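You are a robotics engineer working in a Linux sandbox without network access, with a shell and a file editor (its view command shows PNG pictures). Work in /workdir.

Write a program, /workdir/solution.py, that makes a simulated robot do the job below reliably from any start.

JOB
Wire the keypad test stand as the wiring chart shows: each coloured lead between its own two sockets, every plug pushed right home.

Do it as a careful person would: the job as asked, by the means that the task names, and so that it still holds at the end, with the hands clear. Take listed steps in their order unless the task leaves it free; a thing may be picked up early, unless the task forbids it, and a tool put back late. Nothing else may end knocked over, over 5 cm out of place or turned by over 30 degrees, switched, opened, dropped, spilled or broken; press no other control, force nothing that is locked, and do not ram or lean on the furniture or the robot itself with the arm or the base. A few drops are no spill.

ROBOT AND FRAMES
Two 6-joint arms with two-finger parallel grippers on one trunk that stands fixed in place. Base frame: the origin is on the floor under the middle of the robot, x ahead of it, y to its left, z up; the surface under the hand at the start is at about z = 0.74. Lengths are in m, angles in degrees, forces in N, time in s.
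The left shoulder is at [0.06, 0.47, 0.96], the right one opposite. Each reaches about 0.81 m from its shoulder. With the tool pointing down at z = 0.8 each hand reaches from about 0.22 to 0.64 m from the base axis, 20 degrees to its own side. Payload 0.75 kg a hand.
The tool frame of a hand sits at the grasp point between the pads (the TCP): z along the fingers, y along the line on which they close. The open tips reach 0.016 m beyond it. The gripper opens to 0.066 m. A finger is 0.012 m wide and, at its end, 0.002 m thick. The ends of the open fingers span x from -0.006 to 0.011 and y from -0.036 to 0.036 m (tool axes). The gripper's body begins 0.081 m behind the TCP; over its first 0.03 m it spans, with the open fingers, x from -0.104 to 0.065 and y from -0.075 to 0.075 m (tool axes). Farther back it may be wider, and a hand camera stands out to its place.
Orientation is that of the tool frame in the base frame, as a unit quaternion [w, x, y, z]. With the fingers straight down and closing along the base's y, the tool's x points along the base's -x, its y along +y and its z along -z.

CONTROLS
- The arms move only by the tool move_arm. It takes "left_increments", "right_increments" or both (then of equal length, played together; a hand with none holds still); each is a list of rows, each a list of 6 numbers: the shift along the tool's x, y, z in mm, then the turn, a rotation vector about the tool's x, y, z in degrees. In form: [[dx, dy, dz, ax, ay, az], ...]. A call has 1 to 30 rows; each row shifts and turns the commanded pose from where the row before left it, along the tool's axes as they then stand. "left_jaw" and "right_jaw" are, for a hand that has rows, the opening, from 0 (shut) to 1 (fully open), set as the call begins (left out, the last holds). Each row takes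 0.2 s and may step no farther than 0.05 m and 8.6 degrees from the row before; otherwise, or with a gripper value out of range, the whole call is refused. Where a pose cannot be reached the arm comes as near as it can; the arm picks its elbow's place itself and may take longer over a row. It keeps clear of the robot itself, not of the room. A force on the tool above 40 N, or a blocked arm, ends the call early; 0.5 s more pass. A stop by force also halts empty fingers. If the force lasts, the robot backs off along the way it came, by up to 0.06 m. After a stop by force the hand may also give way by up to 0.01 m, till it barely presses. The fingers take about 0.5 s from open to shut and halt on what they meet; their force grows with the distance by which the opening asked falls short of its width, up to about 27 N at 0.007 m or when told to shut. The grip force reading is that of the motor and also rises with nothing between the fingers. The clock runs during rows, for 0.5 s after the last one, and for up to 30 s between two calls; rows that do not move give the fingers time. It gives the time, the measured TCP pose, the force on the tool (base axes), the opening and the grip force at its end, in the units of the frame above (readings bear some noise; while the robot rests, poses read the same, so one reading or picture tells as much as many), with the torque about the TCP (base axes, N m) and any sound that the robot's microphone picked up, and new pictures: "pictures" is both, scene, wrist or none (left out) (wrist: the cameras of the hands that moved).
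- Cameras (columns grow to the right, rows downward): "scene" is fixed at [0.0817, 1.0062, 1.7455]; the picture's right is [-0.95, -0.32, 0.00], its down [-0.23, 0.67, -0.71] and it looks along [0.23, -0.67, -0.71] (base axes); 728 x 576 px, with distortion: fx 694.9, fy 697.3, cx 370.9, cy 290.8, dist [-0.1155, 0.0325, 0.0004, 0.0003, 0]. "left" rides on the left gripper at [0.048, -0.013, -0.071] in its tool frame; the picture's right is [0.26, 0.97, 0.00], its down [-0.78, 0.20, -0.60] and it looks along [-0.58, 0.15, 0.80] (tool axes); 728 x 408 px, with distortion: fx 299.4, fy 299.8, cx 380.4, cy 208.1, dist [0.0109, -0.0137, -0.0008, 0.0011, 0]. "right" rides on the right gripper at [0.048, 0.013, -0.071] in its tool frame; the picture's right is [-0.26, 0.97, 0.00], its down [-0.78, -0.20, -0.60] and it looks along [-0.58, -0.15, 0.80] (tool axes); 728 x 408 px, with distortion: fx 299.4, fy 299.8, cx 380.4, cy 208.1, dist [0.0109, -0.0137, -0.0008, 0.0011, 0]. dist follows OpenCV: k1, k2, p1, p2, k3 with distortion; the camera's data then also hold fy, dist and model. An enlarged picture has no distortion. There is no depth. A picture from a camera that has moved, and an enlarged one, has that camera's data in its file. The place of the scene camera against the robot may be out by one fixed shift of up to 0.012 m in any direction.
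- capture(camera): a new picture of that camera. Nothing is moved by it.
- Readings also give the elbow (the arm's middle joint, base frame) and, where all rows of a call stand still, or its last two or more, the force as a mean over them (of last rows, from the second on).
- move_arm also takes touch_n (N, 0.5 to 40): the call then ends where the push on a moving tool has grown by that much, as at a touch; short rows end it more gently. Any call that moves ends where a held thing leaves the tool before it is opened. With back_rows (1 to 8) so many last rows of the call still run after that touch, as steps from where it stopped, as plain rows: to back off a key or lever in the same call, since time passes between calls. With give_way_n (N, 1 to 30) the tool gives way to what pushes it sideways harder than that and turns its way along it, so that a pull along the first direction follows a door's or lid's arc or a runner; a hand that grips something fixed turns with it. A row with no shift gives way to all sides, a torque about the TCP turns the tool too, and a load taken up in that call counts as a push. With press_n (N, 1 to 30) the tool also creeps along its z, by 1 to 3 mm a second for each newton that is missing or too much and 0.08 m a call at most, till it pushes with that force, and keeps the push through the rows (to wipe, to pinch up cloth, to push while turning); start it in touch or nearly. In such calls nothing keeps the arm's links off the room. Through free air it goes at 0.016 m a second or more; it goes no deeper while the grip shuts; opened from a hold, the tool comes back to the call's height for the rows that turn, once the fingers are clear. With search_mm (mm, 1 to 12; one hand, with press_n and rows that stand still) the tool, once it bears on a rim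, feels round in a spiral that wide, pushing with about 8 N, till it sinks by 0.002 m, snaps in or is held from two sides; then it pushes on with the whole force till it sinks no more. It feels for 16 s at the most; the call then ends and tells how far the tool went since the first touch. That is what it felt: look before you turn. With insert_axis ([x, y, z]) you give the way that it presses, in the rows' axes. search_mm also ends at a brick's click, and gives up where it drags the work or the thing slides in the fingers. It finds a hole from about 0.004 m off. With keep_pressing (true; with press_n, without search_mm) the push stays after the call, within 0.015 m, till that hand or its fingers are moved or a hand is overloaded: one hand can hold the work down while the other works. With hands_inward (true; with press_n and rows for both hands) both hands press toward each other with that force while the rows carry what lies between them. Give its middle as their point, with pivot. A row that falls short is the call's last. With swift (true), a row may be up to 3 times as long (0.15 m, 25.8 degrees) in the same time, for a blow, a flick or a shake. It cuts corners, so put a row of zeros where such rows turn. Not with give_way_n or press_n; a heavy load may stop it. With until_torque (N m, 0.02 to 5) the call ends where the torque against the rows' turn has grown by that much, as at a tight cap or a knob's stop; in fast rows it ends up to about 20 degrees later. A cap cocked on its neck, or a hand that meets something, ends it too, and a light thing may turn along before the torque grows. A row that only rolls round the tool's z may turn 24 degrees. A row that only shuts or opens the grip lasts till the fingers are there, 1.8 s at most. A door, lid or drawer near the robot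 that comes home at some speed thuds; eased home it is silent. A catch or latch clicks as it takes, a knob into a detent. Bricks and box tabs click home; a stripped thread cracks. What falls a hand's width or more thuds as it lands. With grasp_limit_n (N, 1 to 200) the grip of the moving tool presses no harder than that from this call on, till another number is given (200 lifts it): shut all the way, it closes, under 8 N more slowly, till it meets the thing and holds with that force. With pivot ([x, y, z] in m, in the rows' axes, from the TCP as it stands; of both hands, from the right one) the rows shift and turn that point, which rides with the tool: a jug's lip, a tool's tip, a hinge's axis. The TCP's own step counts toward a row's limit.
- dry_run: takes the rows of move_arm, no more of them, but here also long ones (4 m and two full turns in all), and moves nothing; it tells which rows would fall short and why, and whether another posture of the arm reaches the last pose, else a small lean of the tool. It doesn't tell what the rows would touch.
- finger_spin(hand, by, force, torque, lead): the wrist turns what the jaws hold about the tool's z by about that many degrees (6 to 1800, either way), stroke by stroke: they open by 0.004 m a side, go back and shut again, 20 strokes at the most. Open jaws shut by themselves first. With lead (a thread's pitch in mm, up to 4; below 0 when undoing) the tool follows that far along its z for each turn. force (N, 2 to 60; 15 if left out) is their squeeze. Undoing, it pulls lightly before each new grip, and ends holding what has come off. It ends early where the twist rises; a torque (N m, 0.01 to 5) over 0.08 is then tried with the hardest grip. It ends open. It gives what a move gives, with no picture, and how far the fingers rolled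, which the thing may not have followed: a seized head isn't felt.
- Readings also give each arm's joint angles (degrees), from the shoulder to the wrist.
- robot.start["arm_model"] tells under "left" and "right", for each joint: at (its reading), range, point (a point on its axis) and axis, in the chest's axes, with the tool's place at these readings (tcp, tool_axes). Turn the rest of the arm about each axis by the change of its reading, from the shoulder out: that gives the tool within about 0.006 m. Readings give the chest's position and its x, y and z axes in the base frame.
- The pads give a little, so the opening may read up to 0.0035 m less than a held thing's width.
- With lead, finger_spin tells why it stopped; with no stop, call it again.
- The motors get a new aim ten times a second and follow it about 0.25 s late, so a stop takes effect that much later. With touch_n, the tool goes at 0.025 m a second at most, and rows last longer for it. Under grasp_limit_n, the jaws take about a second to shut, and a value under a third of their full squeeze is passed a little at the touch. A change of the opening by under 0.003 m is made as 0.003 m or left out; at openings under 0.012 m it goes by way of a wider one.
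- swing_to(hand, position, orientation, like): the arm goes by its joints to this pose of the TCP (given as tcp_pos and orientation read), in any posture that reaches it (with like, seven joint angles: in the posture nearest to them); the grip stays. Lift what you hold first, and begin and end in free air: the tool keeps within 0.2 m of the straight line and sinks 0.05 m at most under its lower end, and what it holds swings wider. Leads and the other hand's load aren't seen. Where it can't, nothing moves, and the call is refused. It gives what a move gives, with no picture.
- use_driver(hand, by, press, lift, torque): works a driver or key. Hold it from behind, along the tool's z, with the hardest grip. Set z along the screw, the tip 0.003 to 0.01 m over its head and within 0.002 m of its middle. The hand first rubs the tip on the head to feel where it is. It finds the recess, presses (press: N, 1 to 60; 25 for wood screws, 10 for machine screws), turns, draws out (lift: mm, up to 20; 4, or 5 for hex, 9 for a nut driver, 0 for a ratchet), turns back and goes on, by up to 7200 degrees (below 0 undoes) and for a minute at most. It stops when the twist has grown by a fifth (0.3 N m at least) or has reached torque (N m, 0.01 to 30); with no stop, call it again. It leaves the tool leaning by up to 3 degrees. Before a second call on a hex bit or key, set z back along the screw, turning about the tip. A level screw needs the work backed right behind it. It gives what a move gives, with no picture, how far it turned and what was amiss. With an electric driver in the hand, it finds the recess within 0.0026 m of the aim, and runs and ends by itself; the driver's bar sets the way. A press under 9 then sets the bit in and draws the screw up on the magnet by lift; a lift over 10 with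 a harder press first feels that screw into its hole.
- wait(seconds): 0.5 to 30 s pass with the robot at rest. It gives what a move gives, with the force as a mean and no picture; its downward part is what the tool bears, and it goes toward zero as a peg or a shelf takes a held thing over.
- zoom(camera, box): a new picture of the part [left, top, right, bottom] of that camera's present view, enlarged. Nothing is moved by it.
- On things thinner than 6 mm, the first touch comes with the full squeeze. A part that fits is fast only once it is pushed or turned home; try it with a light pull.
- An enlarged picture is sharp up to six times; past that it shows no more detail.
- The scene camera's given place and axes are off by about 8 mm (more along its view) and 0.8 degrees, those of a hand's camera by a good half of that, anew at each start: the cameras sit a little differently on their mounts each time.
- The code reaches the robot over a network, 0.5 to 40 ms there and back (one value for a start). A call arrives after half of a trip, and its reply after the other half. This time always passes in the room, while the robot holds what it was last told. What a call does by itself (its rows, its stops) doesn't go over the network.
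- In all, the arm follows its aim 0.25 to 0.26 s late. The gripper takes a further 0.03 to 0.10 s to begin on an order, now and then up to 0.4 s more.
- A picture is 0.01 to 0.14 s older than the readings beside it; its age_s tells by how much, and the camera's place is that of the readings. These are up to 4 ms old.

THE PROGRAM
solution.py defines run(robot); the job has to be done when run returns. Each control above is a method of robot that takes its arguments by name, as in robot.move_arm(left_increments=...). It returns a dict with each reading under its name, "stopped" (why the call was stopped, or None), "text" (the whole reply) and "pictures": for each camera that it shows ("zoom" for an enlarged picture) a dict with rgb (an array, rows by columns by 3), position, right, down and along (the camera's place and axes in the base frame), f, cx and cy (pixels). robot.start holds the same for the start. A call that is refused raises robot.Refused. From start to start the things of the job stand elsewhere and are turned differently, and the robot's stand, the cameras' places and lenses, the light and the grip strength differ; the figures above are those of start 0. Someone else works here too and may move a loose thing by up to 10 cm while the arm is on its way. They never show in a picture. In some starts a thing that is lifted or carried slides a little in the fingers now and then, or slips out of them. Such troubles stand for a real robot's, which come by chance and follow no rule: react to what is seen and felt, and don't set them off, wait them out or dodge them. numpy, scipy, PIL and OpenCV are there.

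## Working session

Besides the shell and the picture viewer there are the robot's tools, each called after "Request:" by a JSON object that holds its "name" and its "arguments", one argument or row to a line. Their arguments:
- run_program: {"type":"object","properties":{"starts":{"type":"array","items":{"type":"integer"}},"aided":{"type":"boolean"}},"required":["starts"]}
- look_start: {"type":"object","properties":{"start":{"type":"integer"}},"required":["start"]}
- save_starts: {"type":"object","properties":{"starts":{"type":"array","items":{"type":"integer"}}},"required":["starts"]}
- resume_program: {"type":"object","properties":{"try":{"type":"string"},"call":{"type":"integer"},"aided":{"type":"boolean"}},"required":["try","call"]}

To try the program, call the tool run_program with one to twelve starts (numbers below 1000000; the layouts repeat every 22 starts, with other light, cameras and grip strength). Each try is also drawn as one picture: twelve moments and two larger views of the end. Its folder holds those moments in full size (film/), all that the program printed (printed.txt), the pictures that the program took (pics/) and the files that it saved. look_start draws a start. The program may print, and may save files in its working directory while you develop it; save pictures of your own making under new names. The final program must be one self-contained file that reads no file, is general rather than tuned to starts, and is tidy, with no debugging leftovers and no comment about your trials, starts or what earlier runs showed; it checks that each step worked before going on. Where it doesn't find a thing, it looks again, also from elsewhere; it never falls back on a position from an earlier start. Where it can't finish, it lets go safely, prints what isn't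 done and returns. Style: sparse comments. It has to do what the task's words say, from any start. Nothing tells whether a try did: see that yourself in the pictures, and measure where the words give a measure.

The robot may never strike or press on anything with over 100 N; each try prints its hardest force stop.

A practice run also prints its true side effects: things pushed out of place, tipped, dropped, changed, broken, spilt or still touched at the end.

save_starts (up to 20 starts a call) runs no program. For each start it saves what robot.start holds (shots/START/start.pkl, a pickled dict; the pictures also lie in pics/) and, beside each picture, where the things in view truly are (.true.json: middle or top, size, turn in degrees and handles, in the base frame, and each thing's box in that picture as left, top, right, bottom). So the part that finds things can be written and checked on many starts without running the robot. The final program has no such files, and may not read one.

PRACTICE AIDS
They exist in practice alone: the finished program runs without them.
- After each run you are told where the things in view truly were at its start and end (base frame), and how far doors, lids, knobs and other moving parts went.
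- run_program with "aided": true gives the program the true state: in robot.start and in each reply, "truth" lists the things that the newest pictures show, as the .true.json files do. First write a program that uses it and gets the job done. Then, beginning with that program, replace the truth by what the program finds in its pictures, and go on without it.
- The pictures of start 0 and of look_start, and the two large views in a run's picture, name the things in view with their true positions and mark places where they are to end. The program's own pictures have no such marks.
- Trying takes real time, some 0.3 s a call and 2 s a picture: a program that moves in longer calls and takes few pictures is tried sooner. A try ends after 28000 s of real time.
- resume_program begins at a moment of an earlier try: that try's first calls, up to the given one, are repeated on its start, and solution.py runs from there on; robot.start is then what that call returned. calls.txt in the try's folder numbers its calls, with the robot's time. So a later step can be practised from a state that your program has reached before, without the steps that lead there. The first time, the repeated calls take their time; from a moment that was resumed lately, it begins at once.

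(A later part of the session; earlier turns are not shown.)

View /workdir/tmp/o.png

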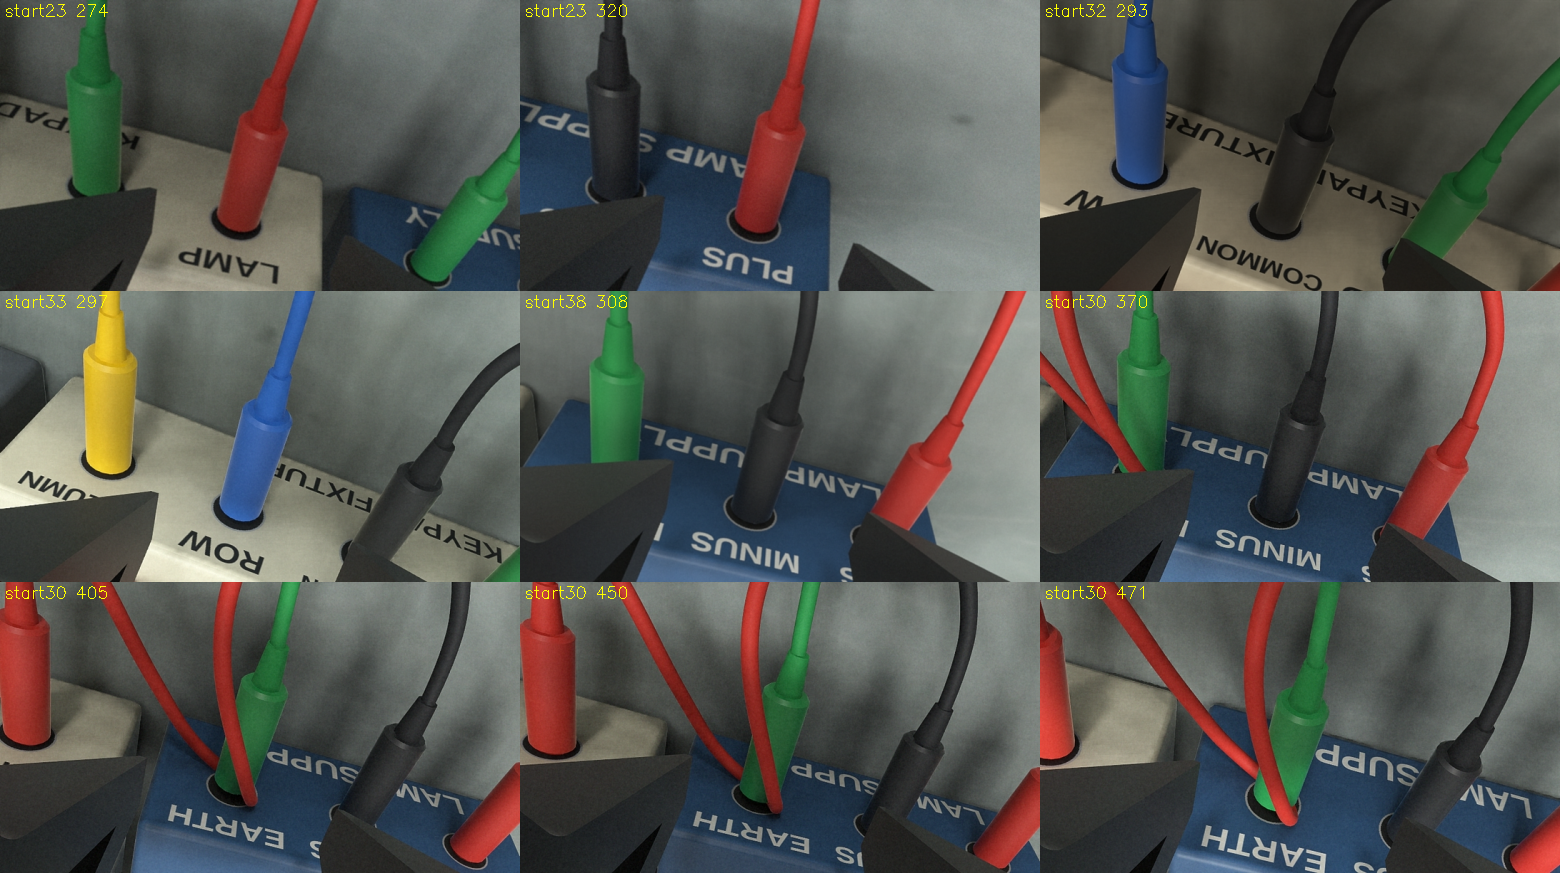

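```bash
cd /workdir && ls && wc -l dev/*.py && cat dev/mk.sh && cat dev/vis.py
```

```text
__pycache__
dev
pics
runs
shots
solution.py
start0
tmp
  242 dev/arm.py
   84 dev/base.py
   20 dev/dbg.py
  511 dev/main.py
  136 dev/main1.py
  108 dev/plan.py
  104 dev/probe_old.py
   30 dev/t.py
   39 dev/test2.py
   30 dev/test2head.py
  397 dev/vis.py
 1701 total
#!/bin/bash
cd /workdir; cat dev/vis.py dev/arm.py dev/plan.py dev/dbg.py dev/main.py "$@" > solution.py; python -m py_compile solution.py && wc -l solution.py; python -m pyflakes solution.py 2>/dev/null
from collections import namedtuple
from contextlib import suppress
from itertools import combinations
import numpy as np, cv2
from scipy.ndimage import map_coordinates, maximum_filter
from scipy.optimize import least_squares
from scipy.spatial.transform import Rotation

PITCH = 0.042
SOCKET_Y = np.array([0.232, 0.190, 0.148, 0.084, 0.042, 0, -0.042, -0.084, -0.148, -0.190, -0.232])
SOCKET_Z = 0.035
SOCKETS = np.array([[0, y, SOCKET_Z] for y in SOCKET_Y])
R_HOLE, R_DISC = 0.0026, 0.00794

def rotv(v):
    return Rotation.from_rotvec(v).as_matrix()

def unit(v):
    v = np.asarray(v, float)
    return v / np.linalg.norm(v, axis=-1, keepdims=True)

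class Cam:
    def __init__(self, pic, R=None, p=None):
        self.pic, self.rgb = pic, pic['rgb']
        self.R = np.stack([pic['right'], pic['down'], pic['along']], 1) if R is None else R
        self.p = np.array(pic['position'], float) if p is None else p
        self.f = np.array([pic['f'], pic.get('fy', pic['f'])])
        self.c = np.array([pic['cx'], pic['cy']])
        self.dist = pic.get('dist')

    def at(self, R, p):
        return Cam(self.pic, R, p)

    def moved(self, x, about):
        D = rotv(x[3:6])
        return self.at(D @ self.R, about + D @ (self.p - about) + x[:3])

    def px(self, P):
        d = (np.asarray(P) - self.p) @ self.R
        z = np.maximum(d[..., 2], 1e-3)
        x, y = d[..., 0] / z, d[..., 1] / z
        if self.dist is not None:
            k1, k2, p1, p2, _ = self.dist
            r2 = np.minimum(x * x + y * y, 2.5)
            g = 1 + k1 * r2 + k2 * r2 * r2
            x, y = x * g + 2 * p1 * x * y + p2 * (r2 + 2 * x * x), y * g + p1 * (r2 + 2 * y * y) + 2 * p2 * x * y
        return np.stack([x, y], -1) * self.f + self.c

    def ray(self, uv):
        n = (np.asarray(uv, float) - self.c) / self.f
        if self.dist is not None:
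            n = cv2.undistortPoints(n.reshape(-1, 1, 2), np.eye(3), np.array(self.dist)).reshape(n.shape)
        return unit(np.concatenate([n, np.ones(n.shape[:-1] + (1,))], -1) @ self.R.T)

    def sees(self, P, margin=0):
        u = self.px(P)
        h, w = self.rgb.shape[:2]
        return (u[..., 0] > margin) & (u[..., 0] < w - 1 - margin) & (u[..., 1] > margin) & (u[..., 1] < h - 1 - margin)

    def warp(self, img, P, fill=0):
        u = self.px(P).astype(np.float32)
        return cv2.remap(img, u[..., 0], u[..., 1], cv2.INTER_LINEAR, borderValue=fill)

def sample(img, uv):
    return map_coordinates(img, [uv[..., 1], uv[..., 0]], order=1, cval=np.nan)

def brightness(rgb, blur=0.7):
    return cv2.GaussianBlur(np.log(rgb.max(2).astype(np.float32) + 12), (0, 0), blur)

def socket_template(res, blur, outside):
    n = int(R_DISC * 1.3 / res)
    k = (np.arange(4 * (2 * n + 1)) - (4 * n + 1.5)) * res / 4
    r = np.hypot(k[:, None], k[None])
    t = np.where(r > R_DISC + 0.0006, outside, 0.) + (abs(r - R_HOLE) < 0.0003) + (abs(r - R_DISC - 0.0003) < 0.0003)
    return cv2.GaussianBlur(cv2.resize(t.astype(np.float32), (2 * n + 1,) * 2, interpolation=cv2.INTER_AREA), (0, 0), blur / res)

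def socket_score(img, res, blur, scales):
    best = np.zeros(img.shape, np.float32)
    for s in scales:
        for outside in (0.4, 1.2):
            t = socket_template(res / s, blur / s, outside)
            n = len(t) // 2
            best[n:-n, n:-n] = np.maximum(best[n:-n, n:-n], cv2.matchTemplate(img, t, cv2.TM_CCOEFF_NORMED))
    return best

def find_sockets(cam):
    res = 0.0009
    Y, Z = np.meshgrid(cam.p[1] + np.arange(0.45, -0.45, -res), np.arange(0.14, -0.08, -res))
    P = np.stack([np.full(Y.shape, -0.01), Y, Z], -1)
    img = cam.warp(brightness(cam.rgb, 0.4), P)
    score = socket_score(img, res, 0.0009, (0.76, 0.87, 1, 1.15, 1.32)) * cam.sees(P, 8)
    i, j = np.nonzero((score == maximum_filter(score, 11)) & (score > 0.55))
    k = np.argsort(-score[i, j])[:60]
    i, j = i[k], j[k]
    pts, val = P[i, j][:, 1:], score[i, j]
    found = {}
    for a in range(len(pts)):
        for b in range(len(pts)):
            d = pts[a] - pts[b]
            if not (0.65 < d[0] / PITCH < 1.45 and abs(d[1]) < 0.35 * d[0]):
                continue
            for s in (3, 4, 5, 6):
                got = {s: a, s + 1: b}
                for t in sorted(range(11), key=lambda t: abs(t - s - 0.5))[2:]:
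                    near = sorted(got, key=lambda m: abs(m - t))[:3]
                    line = np.polyfit(SOCKET_Y[near], pts[[got[m] for m in near]], 1)
                    e = np.linalg.norm((pts - (line[0] * SOCKET_Y[t] + line[1])) * [1, 1.7], axis=1)
                    if e.min() < 0.005 + 0.03 * abs(SOCKET_Y[t] - SOCKET_Y[near[0]]):
                        got[t] = int(e.argmin())
                found[tuple(sorted(got.items()))] = val[list(got.values())].sum()
    if not found:
        return {}
    return {t: cam.px(P[i[m], j[m]]) for t, m in max(found, key=found.get)}

def ring_points(cam, centres, half, usable=None, radii=(R_HOLE, R_DISC)):
    g = brightness(cam.rgb)
    a = np.arange(48) * np.pi / 24
    out_dir = np.stack([0 * a, np.cos(a), np.sin(a)], 1)
    uv, which, ring = [], [], []
    for n, c in enumerate(centres):
        px = np.linalg.norm(c - cam.p) / cam.f[0]
        step = min(0.0001, px / 2)
        for k, r in enumerate(radii):
            t = r + np.arange(-half, half, step)
            prof = sample(g, cam.px(c + out_dir[:, None] * t[None, :, None]))
            ok = np.isfinite(prof).all(1)
            prof = np.nan_to_num(prof)
            w = max(2, int(round((max(0.0006, 1.5 * px) if k == 0 else max(0.0002, 0.7 * px)) / step)))
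            w = min(w, len(t) // 2 - 2)
            mid, lo, hi = prof[:, w:-w], prof[:, :-2 * w], prof[:, 2 * w:]
            s = cv2.GaussianBlur(mid - (lo + hi) / 2 - abs(hi - lo) / 4 if k == 0 else np.exp(hi - lo.min(1, keepdims=True)) - np.exp(lo - lo.min(1, keepdims=True)), (5, 1), 1)
            j = s.argmax(1)
            ok &= (s.max(1) > (0.12 if k == 0 else 0.3)) & (j > 0) & (j < s.shape[1] - 1)
            j = np.clip(j, 1, s.shape[1] - 2)
            l, m, h = (s[np.arange(48), j + d] for d in (-1, 0, 1))
            found = cam.px(c + out_dir * (t[j + w] + step * (h - l) / np.maximum(2 * (2 * m - l - h), 1e-9))[:, None])
            if usable is not None:
                ok &= sample(usable, found) > 0.5
            uv.append(found[ok]); which += [n] * ok.sum(); ring += [k] * ok.sum()
    return np.vstack(uv), np.array(which, int), np.array(ring, int)

def ring_radius(cam, uv, centres):
    d = cam.ray(uv)
    hit = cam.p + d * ((centres[:, 0] - cam.p[0]) / d[:, 0])[:, None]
    return np.linalg.norm(hit - centres, axis=1)

HUES = {'red': (2, 13), 'yellow': (47, 13), 'green': (138, 26), 'blue': (219, 17)}
COLOURS = ['black', *HUES]
SHEEN = {'black': 0.00018, **dict.fromkeys(HUES, 0)}
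BODY_R, BODY_L, PIN_L = 0.0065, 0.0331, 0.0136
BODY = [(0, 0.00545), (-0.001, BODY_R), (0.001 - BODY_L, BODY_R), (-BODY_L, 0.00545)]
SLEEVE = [(-BODY_L, 0.004), (-BODY_L - 0.01, 0.0028)]
Fit = namedtuple('Fit', 'count share origin axis')

def colour_mask(rgb, colour, px_per_mm):
    if colour == 'black':
        g = brightness(rgb)
        k = int(24 * px_per_mm) | 1
        depth = cv2.morphologyEx(g, cv2.MORPH_BLACKHAT, np.ones((k, k), np.uint8))
        sat = cv2.cvtColor(cv2.GaussianBlur(rgb, (0, 0), 1), cv2.COLOR_RGB2HSV)[..., 1] / 255
        return (np.clip((depth - 0.25) / 0.3, 0, 1) * np.clip((0.55 - sat) / 0.15, 0, 1)).astype(np.float32)
    hsv = cv2.cvtColor(cv2.GaussianBlur(rgb.astype(np.float32), (0, 0), 0.6), cv2.COLOR_RGB2HSV)
    hue, width = HUES[colour]
    off = abs((hsv[..., 0] - hue + 180) % 360 - 180)
    return np.clip((width - off) / 5 + 1, 0, 1) * np.clip((hsv[..., 1] - 0.3) / 0.15, 0, 1) * (hsv[..., 2] > 22)

def foreign(rgb, colour, px_per_mm):
    masks = [colour_mask(rgb, c, px_per_mm) > 0.5 for c in HUES if c != colour]
    if colour != 'black':
        masks.append((colour_mask(rgb, 'black', px_per_mm / 3) > 0.9) & (np.ptp(cv2.blur(rgb, (3, 3)), axis=2) < 16))
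    return cv2.morphologyEx(np.any(masks, 0).astype(np.uint8), cv2.MORPH_OPEN, disc(2.4 * px_per_mm))

def disc(width):
    return cv2.getStructuringElement(cv2.MORPH_ELLIPSE, (int(width) | 1,) * 2)

def table_grid(x0, x1, y0, y1, res=0.001, z=BODY_R):
    X, Y = np.meshgrid(np.arange(x0, x1, res), np.arange(y0, y1, res), indexing='ij')
    return np.stack([X, Y, np.full(X.shape, z)], -1)

def plug_templates():
    k = np.arange(-36, 37) * 0.001
    out = []
    for a in np.radians(np.arange(0, 360, 5)):
        s = k[:, None] * np.cos(a) + k[None] * np.sin(a)
        w = abs(k[None] * np.cos(a) - k[:, None] * np.sin(a))
        parts = [(1.0, (abs(s) < 0.015) & (w < 0.0058)), (-0.7, (abs(s) < 0.015) & (w > 0.009) & (w < 0.012)),
                 (-0.45, (s > 0.020) & (s < 0.027) & (w < 0.006)), (0.25, (s < -0.018) & (s > -0.029) & (w < 0.0025)),
                 (-0.3, (s < -0.021) & (s > -0.029) & (w > 0.0055) & (w < 0.009))]
        out.append((a, sum(g * m / m.sum() for g, m in parts).astype(np.float32)))
    return out

TEMPLATES = plug_templates()

def find_plugs(cam, colour, grid, usable):
    known = cam.sees(grid, 1) & (cam.warp(usable, grid) > 0.5)
    top = cam.warp(cam.rgb, grid)
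    top[~known] = 0
    m = colour_mask(top, colour, 1).astype(np.float32)
    crossed = cv2.dilate(foreign(top, colour, 1) * known, disc(3)) > 0
    m[crossed] = np.maximum(cv2.morphologyEx(m * ~crossed, cv2.MORPH_CLOSE, disc(17)), 0.3)[crossed]
    core = cv2.morphologyEx(((m > 0.5) & known).astype(np.uint8), cv2.MORPH_OPEN, disc(9))
    m = np.pad(np.where(known, m, 0.35).astype(np.float32), 60, constant_values=0.35)
    n, _, stats, _ = cv2.connectedComponentsWithStats(core)
    found = []
    for x, y, w, h, area in stats[1:]:
        if area > 1600:
            continue
        crop = m[y + 16:y + h + 104, x + 16:x + w + 104]
        score = np.array([cv2.matchTemplate(crop, t, cv2.TM_CCORR) for _, t in TEMPLATES])
        for _ in range(2):
            k, i, j = np.unravel_index(score.argmax(), score.shape)
            a = TEMPLATES[k][0]
            found.append((float(score[k, i, j]), grid[0, 0] + np.array([y - 8 + i, x - 8 + j, 0]) * 0.001, np.array([np.cos(a), np.sin(a), 0])))
            score[:, max(0, i - 11):i + 12, max(0, j - 11):j + 12] = 0
    kept = []
    for f in sorted(found, key=lambda f: -f[0]):
        if f[0] > 0.62 and all(abs((f[1] - k[1]) @ k[2]) > 0.028 or abs(np.cross(f[1] - k[1], k[2])[2]) > 0.011 for k in kept):
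            kept.append(f)
    return kept

def lower_lead(rgb, usable, pair):
    """Where two leads cross, the lower one is cut into more pieces."""
    masks = [cv2.morphologyEx(((colour_mask(rgb, c, 0.6) > 0.6) * usable).astype(np.uint8), cv2.MORPH_OPEN, disc(2)) for c in pair]
    pieces = []
    for mask, other in (masks, masks[::-1]):
        _, labels, stats, _ = cv2.connectedComponentsWithStats(mask)
        pieces.append(sum(k > 0 and stats[k, 4] > 60 for k in np.unique(labels[cv2.dilate(other, disc(7)) > 0])))
    say('   pieces', pair, pieces)
    return pair[np.argmax(pieces)] if pieces[0] != pieces[1] else None

def frame(axis):
    side = unit(np.cross([0.01, 0.02, 1], axis))
    return np.stack([axis, side, np.cross(axis, side)], 1)

def outline(cam, origin, axes, profile, spacing):
    a = np.arange(72) * np.pi / 36
    local = np.vstack([np.stack([np.full(72, s), r * np.cos(a), r * np.sin(a)], 1) for s, r in profile])
    uv = cam.px(origin + local @ axes.T)
    hull = cv2.convexHull(uv.astype(np.float32), returnPoints=False)[:, 0]
    hull = np.r_[hull, hull[0]]
    seg = np.diff(uv[hull], axis=0)
    run = np.r_[0, np.cumsum(np.linalg.norm(seg, axis=1))]
    at = np.arange(spacing / 2, run[-1], spacing)
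    k = np.searchsorted(run, at) - 1
    w = ((at - run[k]) / (run[k + 1] - run[k]))[:, None]
    return local[hull[k]] * (1 - w) + local[hull[k + 1]] * w, unit(seg[k][:, ::-1] * [1, -1]), uv[hull[:-1]].astype(np.float32)

def plug_edges(cam, img, mask, usable, origin, axes, reach):
    scale = cam.f[0] / ((origin - cam.p) @ cam.R[:, 2])
    parts = [outline(cam, origin, axes, profile, max(2., scale * 0.0006)) for profile in (BODY, SLEEVE)]
    local, normal = (np.vstack(v) for v in list(zip(*parts))[:2])
    uv = cam.px(origin + local @ axes.T)
    other = [parts[1][2]] * len(parts[0][0]) + [parts[0][2]] * len(parts[1][0])
    shown = np.array([cv2.pointPolygonTest(hull, tuple(u), True) < -0.0005 * scale for hull, u in zip(other, uv)]) & (sample(usable, uv) > 0.5)
    half = max(2., reach * scale)
    t = np.arange(-half - 3, half + 3.01, 0.5)
    Q = uv[:, None] + normal[:, None] * t[None, :, None]
    prof, own = np.nan_to_num(np.stack([sample(img[..., c], Q) for c in range(3)], -1)), np.nan_to_num(sample(mask, Q))
    s = np.linalg.norm(prof[:, 8:-4] - prof[:, 4:-8], axis=2) * (own[:, :-12] - own[:, 12:] > 0.25) * (sample(usable, Q[:, 6:-6]) > 0.5)
    j, rows = (s * np.exp(-0.5 * (t[6:-6] / half) ** 2)).argmax(1), np.arange(len(s))
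    ok = shown & (s[rows, j] > 9) & (j > 0) & (j < s.shape[1] - 1)
    j = np.clip(j, 1, s.shape[1] - 2)
    l, m, h = (s[rows, j + d] for d in (-1, 0, 1))
    hit = uv + normal * (t[j + 6] + np.clip(0.5 * (h - l) / np.maximum(2 * (2 * m - l - h), 1e-6), -0.5, 0.5))[:, None]
    return local[ok], normal[ok], hit[ok], scale, shown.sum()

def fit_outline(cam, img, mask, usable, colour, origin, axis, sigma):
    start, start_axes = origin, frame(axis)
    for reach in (0.004, 0.003, 0.002, 0.001, 0.0006):
        axes = frame(axis)
        local, normal, hit, scale, shown = plug_edges(cam, img, mask, usable, origin, axes, reach)
        if len(local) < 15:
            return Fit(0, 0, origin, axis)

        def pose(x):
            return origin + x[:3] * 0.001, rotv(axes[:, 1:] @ x[3:] * 0.03) @ axes

        def errors(o, A):
            return ((cam.px(o + local @ A.T) - hit) * normal).sum(1) - SHEEN[colour] * scale

        def cost(x):
            o, A = pose(x)
            return np.r_[robust(errors(o, A) / max(0.5, reach * scale / 6)), np.r_[(o - start) @ start_axes, A[:, 0] @ start_axes[:, 1:]] / sigma]
        o, A = pose(least_squares(cost, np.zeros(5), max_nfev=15).x)
        good = (abs(errors(o, A)) < max(1.2, 0.0002 * scale)).sum()
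        origin, axis = o, A[:, 0]
    return Fit(good, good / shown, origin, axis)

def fit_plug(cam, colour, guesses, sigma, usable):
    scale = 0.001 * cam.f[0] / ((guesses[0][0] - cam.p) @ cam.R[:, 2])
    img = cv2.GaussianBlur(cam.rgb.astype(np.float32), (0, 0), 0.8)
    mask = -2.5 * brightness(cam.rgb) if colour == 'black' else colour_mask(cam.rgb, colour, scale)
    usable = usable * (1 - cv2.dilate(foreign(cam.rgb, colour, scale), disc(7)))
    fits = []
    for origin, axis in guesses:
        fits.append(fit_outline(cam, img, mask, usable, colour, origin, axis, sigma))
        if fits[-1].count > 60 and fits[-1].share > 0.85:
            break
    return max(fits, key=lambda f: f.count)

def pose_from_sockets(cam, found):
    centres, uv = SOCKETS[list(found)], np.array(list(found.values()))
    d = cam.ray(uv)
    hit = cam.p + d * ((SOCKET_Z - cam.p[2]) / d[:, 2])[:, None]
    cam, about = cam.at(cam.R, cam.p - (hit - centres).mean(0)), centres.mean(0)
    r = least_squares(lambda x: np.r_[(cam.moved(x, about).px(centres) - uv).ravel(), x[4] * 100], np.zeros(6), loss='soft_l1')
    return cam.moved(r.x, about), abs(r.fun).max()

def socket_shift(cam, socket, reach):
    res = 0.0004
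    k = np.arange(-reach - 0.012, reach + 0.012, res)
    patch = np.stack(np.broadcast_arrays(0., k[None], k[:, None]), -1)
    score = socket_score(cam.warp(brightness(cam.rgb), SOCKETS[socket] + patch), res, res, (0.94, 1, 1.06))
    return patch[np.unravel_index(score.argmax(), score.shape)], score.max()

def fit_rings(cam, views, which, about, sigma):
    x = np.zeros(6)
    for half in (0.0018, 0.0012, 0.001):
        seen = []
        for pic, usable in views:
            c = Cam(pic, cam.R, cam.p)
            ids = np.array([i for i in which if c.moved(x, about).sees(SOCKETS[i], 4)])
            if len(ids):
                uv, w, k = ring_points(c.moved(x, about), SOCKETS[ids], half, usable)
                noise = np.maximum(0.00012, 0.7 * np.linalg.norm(SOCKETS[ids[w]] - cam.p, axis=1) / c.f[0])
                seen.append((c, uv, SOCKETS[ids[w]], np.array([R_HOLE, R_DISC])[k], noise))
        if not seen:
            return None, 0

        def errors(x):
            return np.concatenate([(ring_radius(c.moved(x, about), uv, centre) - r) / noise for c, uv, centre, r, noise in seen])
        wide = half / 0.001
        x = least_squares(lambda x: np.r_[robust(errors(x) / wide), x / sigma], x, x_scale=[0.001] * 3 + [0.01] * 3, max_nfev=20).x
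    e = errors(x)
    0 and say('   rings', [len(s[1]) for s in seen], (abs(e) < 1).sum(), 'med %.2f' % np.median(abs(e)), x[:3] * 1000, np.degrees(x[3:]))
    return cam.moved(x, about), (abs(e) < 1).sum()

def robust(e):
    return np.sign(e) * np.sqrt(np.log1p(e * e))

def chart_dots(cam):
    res = 0.0007
    Y, Z = np.meshgrid(np.arange(0.42, -0.42, -res), np.arange(0.32, 0.1, -res))
    img = cam.warp(cam.rgb, np.stack([np.full(Y.shape, 0.25), Y, Z], -1))
    around = np.stack([np.cos(np.arange(24) * np.pi / 12), np.sin(np.arange(24) * np.pi / 12)], 1)
    dots = []
    for colour in COLOURS:
        mask = (colour_mask(img, colour, 0.001 / res) > 0.6).astype(np.uint8)
        depth = cv2.GaussianBlur(cv2.distanceTransform(mask, cv2.DIST_L2, 5), (0, 0), 1)
        for i, j in zip(*np.nonzero((depth == maximum_filter(depth, 21)) & (depth > 0.0033 / res) & (depth < 0.008 / res))):
            if np.nanmean(sample(mask.astype(np.float32), [j, i] + around * (1.3 * depth[i, j] + 5))) < 0.2:
                dots.append((Y[i, j], Z[i, j], colour))
    return sorted(dots, reverse=True)

def read_chart(cam):
    dots = chart_dots(cam)
    at = np.array([d[:2] for d in dots])
    for a, b in combinations(range(len(dots)), 2):
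        along = unit(at[b] - at[a])
        row = [k for k in range(len(dots)) if abs((at[k] - at[a]) @ [along[1], -along[0]]) < 0.004]
        if sorted(dots[k][2] for k in row) != sorted(COLOURS * 2):
            continue
        for spare in range(11):
            sockets = np.delete(np.arange(11), spare)
            if abs(np.polyval(np.polyfit(SOCKET_Y[sockets], at[row, 0], 2), SOCKET_Y[sockets]) - at[row, 0]).max() < 0.0035:
                return {int(s): dots[k][2] for s, k in zip(sockets, row)}
    return None

def guesses(origin, axis, variants):
    axes, middle = frame(axis), origin - axis * BODY_L / 2
    turned = [(axes @ [way * np.cos(pitch), 0, np.sin(pitch)], slide) for way, slide, pitch in variants]
    return [(middle + axis * slide + a * BODY_L / 2, a) for a, slide in turned]

def silhouette(cam, origin, axis, radius, length):
    return outline(cam, origin, frame(axis), [(0, radius), (-length, radius)], 50)[2].round().astype(np.int32)

def clutter(cam, usable, colour, origin, axis):
    scale = 0.001 * cam.f[0] / ((origin - cam.p) @ cam.R[:, 2])
    mask = foreign(cam.rgb, colour, scale)
    own = foreign(cam.rgb, 'red', scale) if colour == 'black' else (colour_mask(cam.rgb, colour, scale) > 0.5).astype(np.uint8)
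    cv2.fillConvexPoly(own, silhouette(cam, origin, axis, BODY_R + 0.002, BODY_L + 0.03), 0)
    return np.maximum(mask, own) * usable

def covered(cam, mask, origin, axis, span, half_width, upward):
    local = np.array([[-s, w, 0] for s in np.arange(*span, 0.002) for w in np.linspace(-half_width, half_width, 15)])
    shares = [np.nan_to_num(sample(mask, cam.px(origin + local @ frame(axis).T + upward * h))).mean() for h in (-0.004, 0.006, 0.014, 0.022)]
    return np.dot(shares, [1, 1, 0.8, 0.4])

def plug_gap(cam, usable, origin, axis):
    gaps, a = np.arange(-0.003, 0.012, 0.0002), np.arange(60) * np.pi / 30
    free = usable.copy()
    cv2.fillConvexPoly(free, silhouette(cam, origin, axis, BODY_R + 0.0003, BODY_L), 0)
    ring = np.stack([0 * a, np.cos(a), np.sin(a)], 1)
    inner, outer = (cam.px(origin + gaps[:, None, None] * axis + ring * (R_DISC + d)) for d in (-0.0003, 0.0003))
    g, shown = brightness(cam.rgb), sample(free, inner) > 0.5
    step = (np.clip(np.nan_to_num(sample(g, outer) - sample(g, inner)), -0.5, 0.5) * shown).sum(1) / np.maximum(shown.sum(1), 10)
    return gaps[step.argmax()], step.max()
```

```bash
cd /workdir && cat dev/arm.py dev/plan.py dev/dbg.py
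```

```text
JOINTS = [0, 1, 3, 4, 5, 6]
STILL = [[0.0] * 6]
TIP_X, TIP_Z = 0.0025, 0.016
FRICTION = np.radians([0.25, 0.5, 0.45, 0, 0.15, 0])
STIFFNESS = np.array([70, 160, 230, 50, 110, 50])

class Failed(Exception):
    pass

def turn(axis, deg):
    return Rotation.from_euler(axis, deg, degrees=True).as_matrix()

def rotation_vector(R):
    return Rotation.from_matrix(R).as_rotvec()

def tool_axes(yaw=0, tilt=0, roll=0):
    return turn('z', yaw) @ turn('x', roll) @ turn('y', -tilt) @ np.diag([-1., 1, -1])

def finger_corners(opening, side, up=0.03):
    k = up / 0.03
    c = np.array([[0.0075, 0, 0], [0.0075, 0.0016, 0], [-0.0025, 0, 0], [-0.0025, 0.0016, 0],
                  [0.0075 + 0.0059 * k, 0.0016 + 0.0136 * k, -up], [-0.0025 - 0.0103 * k, 0.0028 * k, -up],
                  [-0.0025 - 0.0103 * k, 0.0016 + 0.0136 * k, -up], [0.0075 + 0.0059 * k, 0.0028 * k, -up]])
    return (c + [0, opening / 2, TIP_Z]) * [1, side, 1]

class Arm:
    def __init__(self, robot, name, stand):
        self.robot, self.name, self.stand = robot, name, stand
        self.side = 1 if name == 'left' else -1
        m, chest = robot.start['arm_model'][name], np.array(robot.start['chest position'])
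        self.q0, self.limits = np.radians(m['at'])[JOINTS], np.radians(m['range'])[JOINTS]
        self.points, self.axes = np.array(m['point'])[JOINTS] + chest, unit(np.array(m['axis'])[JOINTS])
        self.p0, self.R0 = np.array(m['tcp']) + chest, Rotation.from_matrix(np.array(m['tool_axes']).T).as_matrix()
        self.offset = np.zeros(6)
        self.slack, self.sense, self.heard = np.zeros(6), np.zeros(6), ''
        self.forget()
        self.read(robot.start)
        self.aim = self.sent = self.q.copy()
        cam, (p, R, _) = Cam(robot.start['pictures'][name]), self.fk(self.q)
        self.mount_R, self.mount_p = Rotation.from_matrix(R.T @ cam.R).as_matrix(), R.T @ (cam.p - p)
        self.lens = robot.start['pictures'][name]
        self.nominal = self.in_hand()

    def fk(self, q):
        R, t, axes, points = np.eye(3), np.zeros(3), [], []
        for a, p, Rj in zip(self.axes, self.points, rotv(self.axes * (q - self.q0)[:, None])):
            axes.append(R @ a)
            points.append(R @ p + t)
            t, R = t + R @ (p - Rj @ p), R @ Rj
        tcp = R @ self.p0 + t
        return tcp, R @ self.R0, np.vstack([np.cross(axes, tcp - np.array(points)).T, np.transpose(axes)])

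    def ik(self, p, R, q):
        weight = np.array([1, 1, 1, 0.2, 0.2, 0.2])
        for _ in range(40):
            at, axes, J = self.fk(q)
            e = np.r_[p - at, rotation_vector(R @ axes.T)] * weight
            if abs(e).max() < 2e-6:
                break
            J = J * weight[:, None]
            d = np.linalg.solve(J.T @ J + 1e-5 * np.eye(6), J.T @ e)
            q = np.clip(q + d * min(1, 0.4 / abs(d).max()), *self.limits.T)
        return q, np.linalg.norm(e)

    def read(self, reply):
        self.reply = reply
        w, x, y, z = reply[self.name + '_orientation']
        self.q = self.ik(np.array(reply[self.name + '_tcp_pos']), Rotation.from_quat([x, y, z, w]).as_matrix(),
                         np.radians(reply[self.name + '_joint angles'])[JOINTS])[0]
        self.opening, self.force = reply[self.name + '_opening'], np.array(reply[self.name + '_contact_force'])

    def pose(self, q=None):
        p, R, _ = self.fk((self.q if q is None else q) + self.offset)
        back = turn('z', -self.stand[3])
        return back @ (p - self.stand[:3]) + self.shift, self.twist @ back @ R

    def joints(self, p, R, near=None):
        out = turn('z', self.stand[3])
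        p, R = out @ (p - self.shift) + self.stand[:3], out @ self.twist.T @ R
        if near is None:
            near = np.radians([0, 20, 95, 0, 65, 0])
            near[0] = -self.side * np.arctan2(*(p - self.points[0])[1::-1])
            spin = self.fk(near)[1].T @ R
            near[5] = -self.side * np.arctan2(spin[1, 0] - spin[0, 1], spin[0, 0] + spin[1, 1])
        q, error = self.ik(p, R, near + self.offset)
        return q - self.offset, error

    def nearest(self, p, R, near):
        inward = unit((self.points[0] - self.stand[:3] - p) * [1, 1, 0])
        for back in np.arange(0, 0.3, 0.01):
            q, error = self.joints(p + inward * back, R, near)
            if error < 1e-3 and q[2] > np.radians(21):
                back and say('PULLED IN', self.name, p, back)
                return q
        raise Failed('a place is out of reach')

    def stands_at(self, cam):
        self.forget()
        R, (p0, R0) = cam.R @ self.mount_R.T, self.pose()
        self.shift, self.twist = cam.p - R @ self.mount_p - p0, R @ R0.T

    def forget(self):
        self.shift, self.twist = np.zeros(3), np.eye(3)

    def camera(self, pic=None, q=None):
        p, R = self.pose(q)
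        return Cam(pic or self.lens, R @ self.mount_R, p + R @ self.mount_p)

    def in_hand(self, pic=None):
        return Cam(pic or self.lens, self.mount_R, self.mount_p)

    def unhidden(self, pic, grow=2):
        free = np.ones(pic['rgb'].shape[:2], np.uint8)
        for side in (1, -1):
            uv = self.in_hand(pic).px(finger_corners(self.opening, side, 0.07))
            cv2.fillConvexPoly(free, cv2.convexHull(np.clip(uv, -9000, 9000).round().astype(np.int32)), 0)
        return cv2.erode(free, np.ones((2 * grow + 1,) * 2, np.uint8)).astype(np.float32)

    def rows(self, goal, step):
        start, (p, R, _), (p1, R1, _) = self.aim, self.fk(self.aim), self.fk(goal)
        turning = max(np.linalg.norm(rotation_vector(R.T @ R1)), abs(goal - start).max() * 0.7)
        n = int(max(1, np.ceil(np.linalg.norm(p1 - p) / step), np.ceil(turning / 0.14)))
        shift, out = (p1 - p) / n, []
        for i in range(1, n + 1):
            after = self.fk(start + (goal - start) * i / n)[1]
            w = np.degrees(rotation_vector(R.T @ after))
            parts = int(np.linalg.norm(w) // 8.5) + 1
            out += [np.r_[(R @ rotv(np.radians(w) * k / parts)).T @ shift * 1000 / parts, w / parts].tolist() for k in range(parts)]
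            R = after
        self.aim = goal
        return out

    def send(self, rows, jaw=None, look=False):
        for i in range(0, len(rows), 30):
            args = {self.name + '_increments': rows[i:i + 30]}
            if jaw is not None:
                args[self.name + '_jaw'] = float(np.clip(jaw / 0.066, 0, 1))
            if look and i + 30 >= len(rows):
                args['pictures'] = 'wrist'
            try:
                self.read(self.robot.move_arm(**args))
            except self.robot.Refused as refusal:
                self.aim = self.sent
                raise Failed(refusal)
            self.heard += str(self.reply.get('heard', ''))
            if self.reply['stopped']:
                self.aim = self.sent = self.q.copy()
                self.slack = np.zeros(6)
                raise Failed(self.reply['stopped'])
        self.sent = self.aim
        return self.reply.get('pictures', {}).get(self.name)

    def move(self, *poses, step=0.04, rest=0, wait=0, **options):
        rows, goal = STILL * wait, self.q
        for p, R in poses:
            last = goal
            close = np.linalg.norm(rotation_vector(self.pose(last)[1].T @ R)) < 0.5 and np.linalg.norm(self.pose(last)[0] - p) < 0.1
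            goal = self.nearest(p, R, last if close else None)
            sense = np.clip((goal - last) / 0.002, -1, 1)
            rows = rows + self.rows(goal + self.slack + sense * FRICTION, step)
        pic = self.send(rows + STILL * rest, **options)
        self.sense = sense
        change = (self.aim - self.q - sense * FRICTION - self.slack)[:3]
        if len(rows) > 3 and abs(change).max() < 0.05 and abs(self.force).max() < 9:
            self.slack[:3] += 0.2 * change
        say(self.name, 't %.1f' % self.reply['t'], 'move', len(rows), 'q', np.degrees(self.q).round(), 'mm', np.round((self.pose()[0] - p) * 1000, 1), 'F', self.force, 'open', self.opening)
        return pic

    def creep(self, *poses, step=0.005, rest=1, **options):
        rows, before, goal = [], self.q, self.q
        middle = self.aim - self.q - self.sense * FRICTION
        for p, R in poses:
            last, goal = goal, self.joints(p, R, goal)[0]
            self.sense = np.where(abs(goal - last) > 0.001, np.sign(goal - last), self.sense)
            rows += self.rows(goal + middle + self.sense * FRICTION, step)
        pic = self.send(rows + STILL * rest, **options)
        say(self.name, 't %.1f' % self.reply['t'], 'creep', len(rows), 'way', np.degrees(goal - before).round(2), 'err', np.degrees(self.q - goal).round(2), 'mm', np.round((self.pose()[0] - p) * 1000, 1), 'F', self.force, 'open', self.opening)
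        return pic

    def shove(self, goal):
        """Aims beyond what the hand bears on. A stop only takes the load off, so it is made once more."""
        for _ in range(2):
            try:
                return self.send(self.rows(goal, 0.045))
            except Failed as stop:
                if 'blocked' not in str(stop) or 'snap' in self.heard:
                    return

    def zoom(self, points, pad, cam=None):
        uv = (cam or self.camera()).px(np.array(points))
        width = np.clip(((np.ptp(uv, axis=0) + 2 * pad) * [1, 728 / 408]).max(), 122, 720)
        size = np.array([width, width * 408 / 728])
        corner = np.clip((uv.max(0) + uv.min(0) - size) / 2, 0, [728, 408] - size)
        return self.picture([int(round(v)) for v in (*corner, *(corner + size))])

    def picture(self, box):
        pic = self.robot.zoom(camera=self.name, box=box)['pictures']['zoom']
        cam = Cam(pic)
        R = Rotation.from_matrix(cam.R @ self.nominal.R.T).as_matrix()
        self.q = self.ik(cam.p - R @ self.nominal.p, R, self.q)[0]
        return pic

    def finger_edges(self, cam):
        uv, normal = [], []
        for side in (1, -1):
            c = finger_corners(self.opening, side, 0.024)
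            for a, b, n in ((4, 1, 24), (1, 0, 2), (0, 2, 12), (2, 5, 18)):
                u = cam.px(c[a] + (c[b] - c[a]) * np.linspace(0.1, 0.9, n)[:, None])
                uv.append(u)
                normal.append(np.tile(side * unit(u[-1] - u[0])[::-1] * [-1, 1], (n, 1)))
        return np.vstack(uv), np.vstack(normal)

    def calibrate_mount(self, pic):
        cam, g = self.in_hand(pic), brightness(pic['rgb'])
        uv, normal = self.finger_edges(cam)
        dark = cv2.GaussianBlur(cv2.morphologyEx(g, cv2.MORPH_CLOSE, np.ones((7, 7), np.uint8)), (0, 0), 2)

        def contrast(shift):
            u = self.finger_edges(cam.at(cam.R, cam.p + shift))[0]
            return np.nan_to_num(np.minimum(sample(dark, u + 7 * normal) - sample(dark, u - 7 * normal), 0.8)).mean()
        steps = np.arange(-5, 6) * 0.003
        shift = max((cam.R @ [a, b, c] for a in np.arange(-8, 9) * 0.0017 for b in np.arange(-8, 9) * 0.0017 for c in steps[::2] * 1.1), key=contrast)
        x = np.r_[shift, 0, 0, 0]
        for half in (16, 10, 5, 3):
            uv, normal = self.finger_edges(cam.moved(x, cam.p))
            t = np.arange(-half, half + 0.1, 0.25)
            prof = np.exp(sample(g, uv[:, None] + normal[:, None] * t[:, None]))
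            rise = np.nan_to_num(prof[:, 4:] - prof[:, :-4])
            hit, ok = uv + normal * t[rise.argmax(1) + 2, None], rise.max(1) > 7

            def errors(x):
                u, n = self.finger_edges(cam.moved(x, cam.p))
                return np.r_[((u - hit) * n).sum(1)[ok], x[3:] * 60]
            r = least_squares(errors, x, loss='cauchy', f_scale=max(0.6, half / 5), x_scale=[0.001] * 3 + [0.01] * 3)
            x = r.x
        say('mount', self.name, x[:3] * 1000, np.degrees(x[3:]), (abs(r.fun) < 1.2).sum(), len(uv))
        if (abs(r.fun) < 1.2).sum() < 0.6 * len(uv):
            return False
        cam = cam.moved(x, cam.p)
        self.mount_R, self.mount_p = cam.R, cam.p
        return True

FORWARD = np.array([1., 0, 0])
OPENING, CARRY_Z, HOVER, DETOUR = 0.028, 0.065, 0.05, 4
TILTS, ROLLS = (5, 10, 15, 20, 25, 30), (0, 10, 20, 30, -10, -20)
LYING = [(way, slide, 0) for way in (1, -1) for slide in (0, 0.006, -0.006, 0.012, -0.012)] + [(1, s, p) for p in (-0.2, 0.15) for s in (0, 0.005, -0.005)]
HELD = [(1, s, p) for p in (0, 0.2, -0.2) for s in (0, 0.006, -0.006)]
SEATED = [(1, s, 0) for s in (0, -0.005, 0.004, -0.009)]
STROKES = [(5, 0, 0), (10, 0, 0), (15, 0, 0), (19, 0, 0), (21, 0, 0), (22, 0, -3), (24, 0, 0), (24, 0, -5), (24, 0, 3),
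           (26, 0, -3), (26, -4, 0), (26, 4, 0), (28, 0, -2), (28, 0, 2)]
AIMS = np.array([[0, 0, 0], [0, 0, 0], [0, 0, 0.8], [0, 0, -0.8], [0, 0.7, 0.4], [0, -0.7, 0.4]]) * 0.001
BOXES = [([0, -0.254, -1], [0.12, 0.254, 0.06]), ([0.005, -0.106, -1], [0.12, 0.106, 0.072]),
         ([0.16, -0.33, -1], [1, 0.3, 0.3]), ([-0.02, -2, -1], [1, -0.46, 2])]

def hand_points(opening):
    t = np.linspace(0, 1, 7)[:, None]
    edges = []
    for side in (1, -1):
        c = finger_corners(opening, side)
        base = [[x, side * (opening / 2 + 0.04), -0.06] for x in (0.02, -0.025)]
        edges += [(c[1], c[4]), (c[3], c[6]), (c[2], c[5]), (c[4], base[0]), (c[6], base[1])]
        edges += [([-0.104, side * y, -0.081], [0.065, side * y, -0.081]) for y in (0.025, 0.075)]
        edges += [([0.03, side * 0.035, -0.052], [0.07, side * 0.035, -0.075])]
    return np.vstack([np.array(a) * (1 - t) + np.array(b) * t for a, b in edges])

def plug_box(socket):
    return SOCKETS[socket] - [0.045, BODY_R, BODY_R], SOCKETS[socket] + [0, BODY_R, BODY_R]

def clearance(p, R, opening, plugged):
    local = hand_points(opening)
    P = p + local @ R.T
    boxes = BOXES + [plug_box(s) for s in plugged]
    lo, hi = np.array(boxes).transpose(1, 0, 2)[:, :, None]
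    return min(np.maximum(lo - P, P - hi).max(2).min(), P[local[:, 2] < -0.02, 2].min())

def strain(arm, p, R):
    q, error = arm.joints(p, R)
    shoulder, elbow, roll, bend = *np.degrees(q[[1, 2, 5]]), np.degrees(q[4]) * np.cos(q[3])
    if error > 1e-4 or shoulder > 66 or elbow < 24 or bend < 3 or np.degrees(q[4]) > 120 or abs(roll) > 165:
        return np.inf
    return (max(0, shoulder - 50) / 10) ** 2 + (max(0, 45 - elbow) / 15) ** 2 + (max(0, 28 - bend) / 14) ** 2

def crowding(gap):
    return np.inf if gap < 0.002 else (max(0, 0.01 - gap) / 0.005) ** 2

def heading(axis):
    return np.degrees(np.arctan2(axis[1], axis[0]))

def grip_offset(tilt):
    return 0.018 if tilt > 10 else 0.02

def grip_pose(origin, axis, tilt):
    R = tool_axes(heading(axis), tilt)
    tip = origin - axis * grip_offset(tilt) + [0, 0, 0.005 * np.sin(np.radians(tilt)) - BODY_R]
    return tip - R @ [TIP_X, 0, TIP_Z], R

def backed(pose, distance):
    return pose[0] - pose[1][:, 2] * distance, pose[1]

def shifted(pose, by):
    return pose[0] + by, pose[1]

def in_tool(pose, origin, axis):
    return pose[1].T @ (origin - pose[0]), pose[1].T @ axis

def socket_pose(held, socket, roll, depth):
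    origin, axis = held
    R = tool_axes(0, np.degrees(np.arctan2(axis[2], -axis[0])), roll)
    R = rotv(np.cross(R @ axis, FORWARD)) @ R
    return SOCKETS[socket] + FORWARD * (depth - PIN_L) - R @ origin, R

def nominal_hold(tilt):
    return in_tool(grip_pose(np.zeros(3), FORWARD, tilt), np.zeros(3), FORWARD)

def socket_cost(arm, held, socket, roll, plugged):
    pose = socket_pose(held, socket, roll, PIN_L)
    return crowding(clearance(*pose, 0.02, plugged - {socket}) + 0.001) + strain(arm, *pose) + (roll / 18) ** 2

def best_roll(arm, held, socket, plugged):
    best = (np.inf, 0)
    for roll in np.multiply(ROLLS, -arm.side):
        if (roll / 18) ** 2 < best[0]:
            best = min(best, (socket_cost(arm, held, socket, roll, plugged), roll))
    return best

def pick_cost(arm, origin, axis, tilt, plugged):
    pose = grip_pose(origin, axis, tilt)
    room = min(clearance(*pose, 0.022, plugged), clearance(*backed(pose, 0.025), OPENING, plugged))
    return 0.4 * strain(arm, *pose) + 0.1 * strain(arm, *backed(pose, HOVER)) + crowding(room) + ((tilt - 17) / 15) ** 2

def peephole(arm, held, socket, pose):
    """The pose near this one from which the camera sees the socket past the fingers and the plug."""
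    cam, free = arm.in_hand(), arm.unhidden(arm.lens).astype(np.uint8)
    cv2.fillConvexPoly(free, silhouette(cam, *held, BODY_R, BODY_L), 0)
    offsets = np.array([[0, y, z] for y in range(-14, 15) for z in range(9)]) * 0.001
    room = sample(cv2.distanceTransform(free, cv2.DIST_L2, 5), cam.px((SOCKETS[socket] - pose[0] - offsets) @ pose[1]))
    return shifted(pose, offsets[np.argmax(np.minimum(np.nan_to_num(room), 22) - 500 * np.linalg.norm(offsets, axis=1))])

def dragged(origin, socket):
    away = (origin - SOCKETS[socket]) * [1, 1, 0]
    far = np.linalg.norm(away)
    return origin if far < 0.26 else np.r_[min(away[0], -0.06), SOCKET_Y[socket] + away[1] * 0.26 / far, BODY_R]

def distinct(plugs):
    kept = []
    for plug in sorted(plugs, key=lambda f: -f[0]):
        if all(np.linalg.norm(plug[1] - plug[2] * BODY_L / 2 - k[1] + k[2] * BODY_L / 2) > 0.018 for k in kept):
            kept.append(plug)
    return kept

import pickle, time, os, traceback
np.set_printoptions(precision=4, suppress=True, linewidth=220)
def say(*a):
    with open('say.txt', 'a') as f: print(*a, file=f)
class Spy:
    def __init__(s, robot): s.r = robot; s.start = robot.start; s.Refused = robot.Refused; s.n = 0; s.log = []; pickle.dump(robot.start, open('start.pkl', 'wb'))
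    def __getattr__(s, name):
        def call(**kw):
            r = getattr(s.r, name)(**kw); s.n += 1
            s.log.append((s.n, name, kw, {k: ({c: {a: b for a, b in p.items() if a != 'rgb'} for c, p in v.items()} if k == 'pictures' else v) for k, v in r.items()}))
            for c, p in r.get('pictures', {}).items(): p['n'] = s.n
            extra = [l for l in r['text'].split('\n') if l and not l.startswith(('left', 'right', 'chest', 't:', 'pictures', 'stops so far')) and 'times; it has' not in l]
            if extra: say('  #%d' % s.n, name, extra)
            return r
        return call
    def dump(s): pickle.dump(s.log, open('calls.pkl', 'wb'))
def keep(name, obj):
    os.makedirs('k', exist_ok=True); pickle.dump(obj, open('k/%s.pkl' % name, 'wb'))
```

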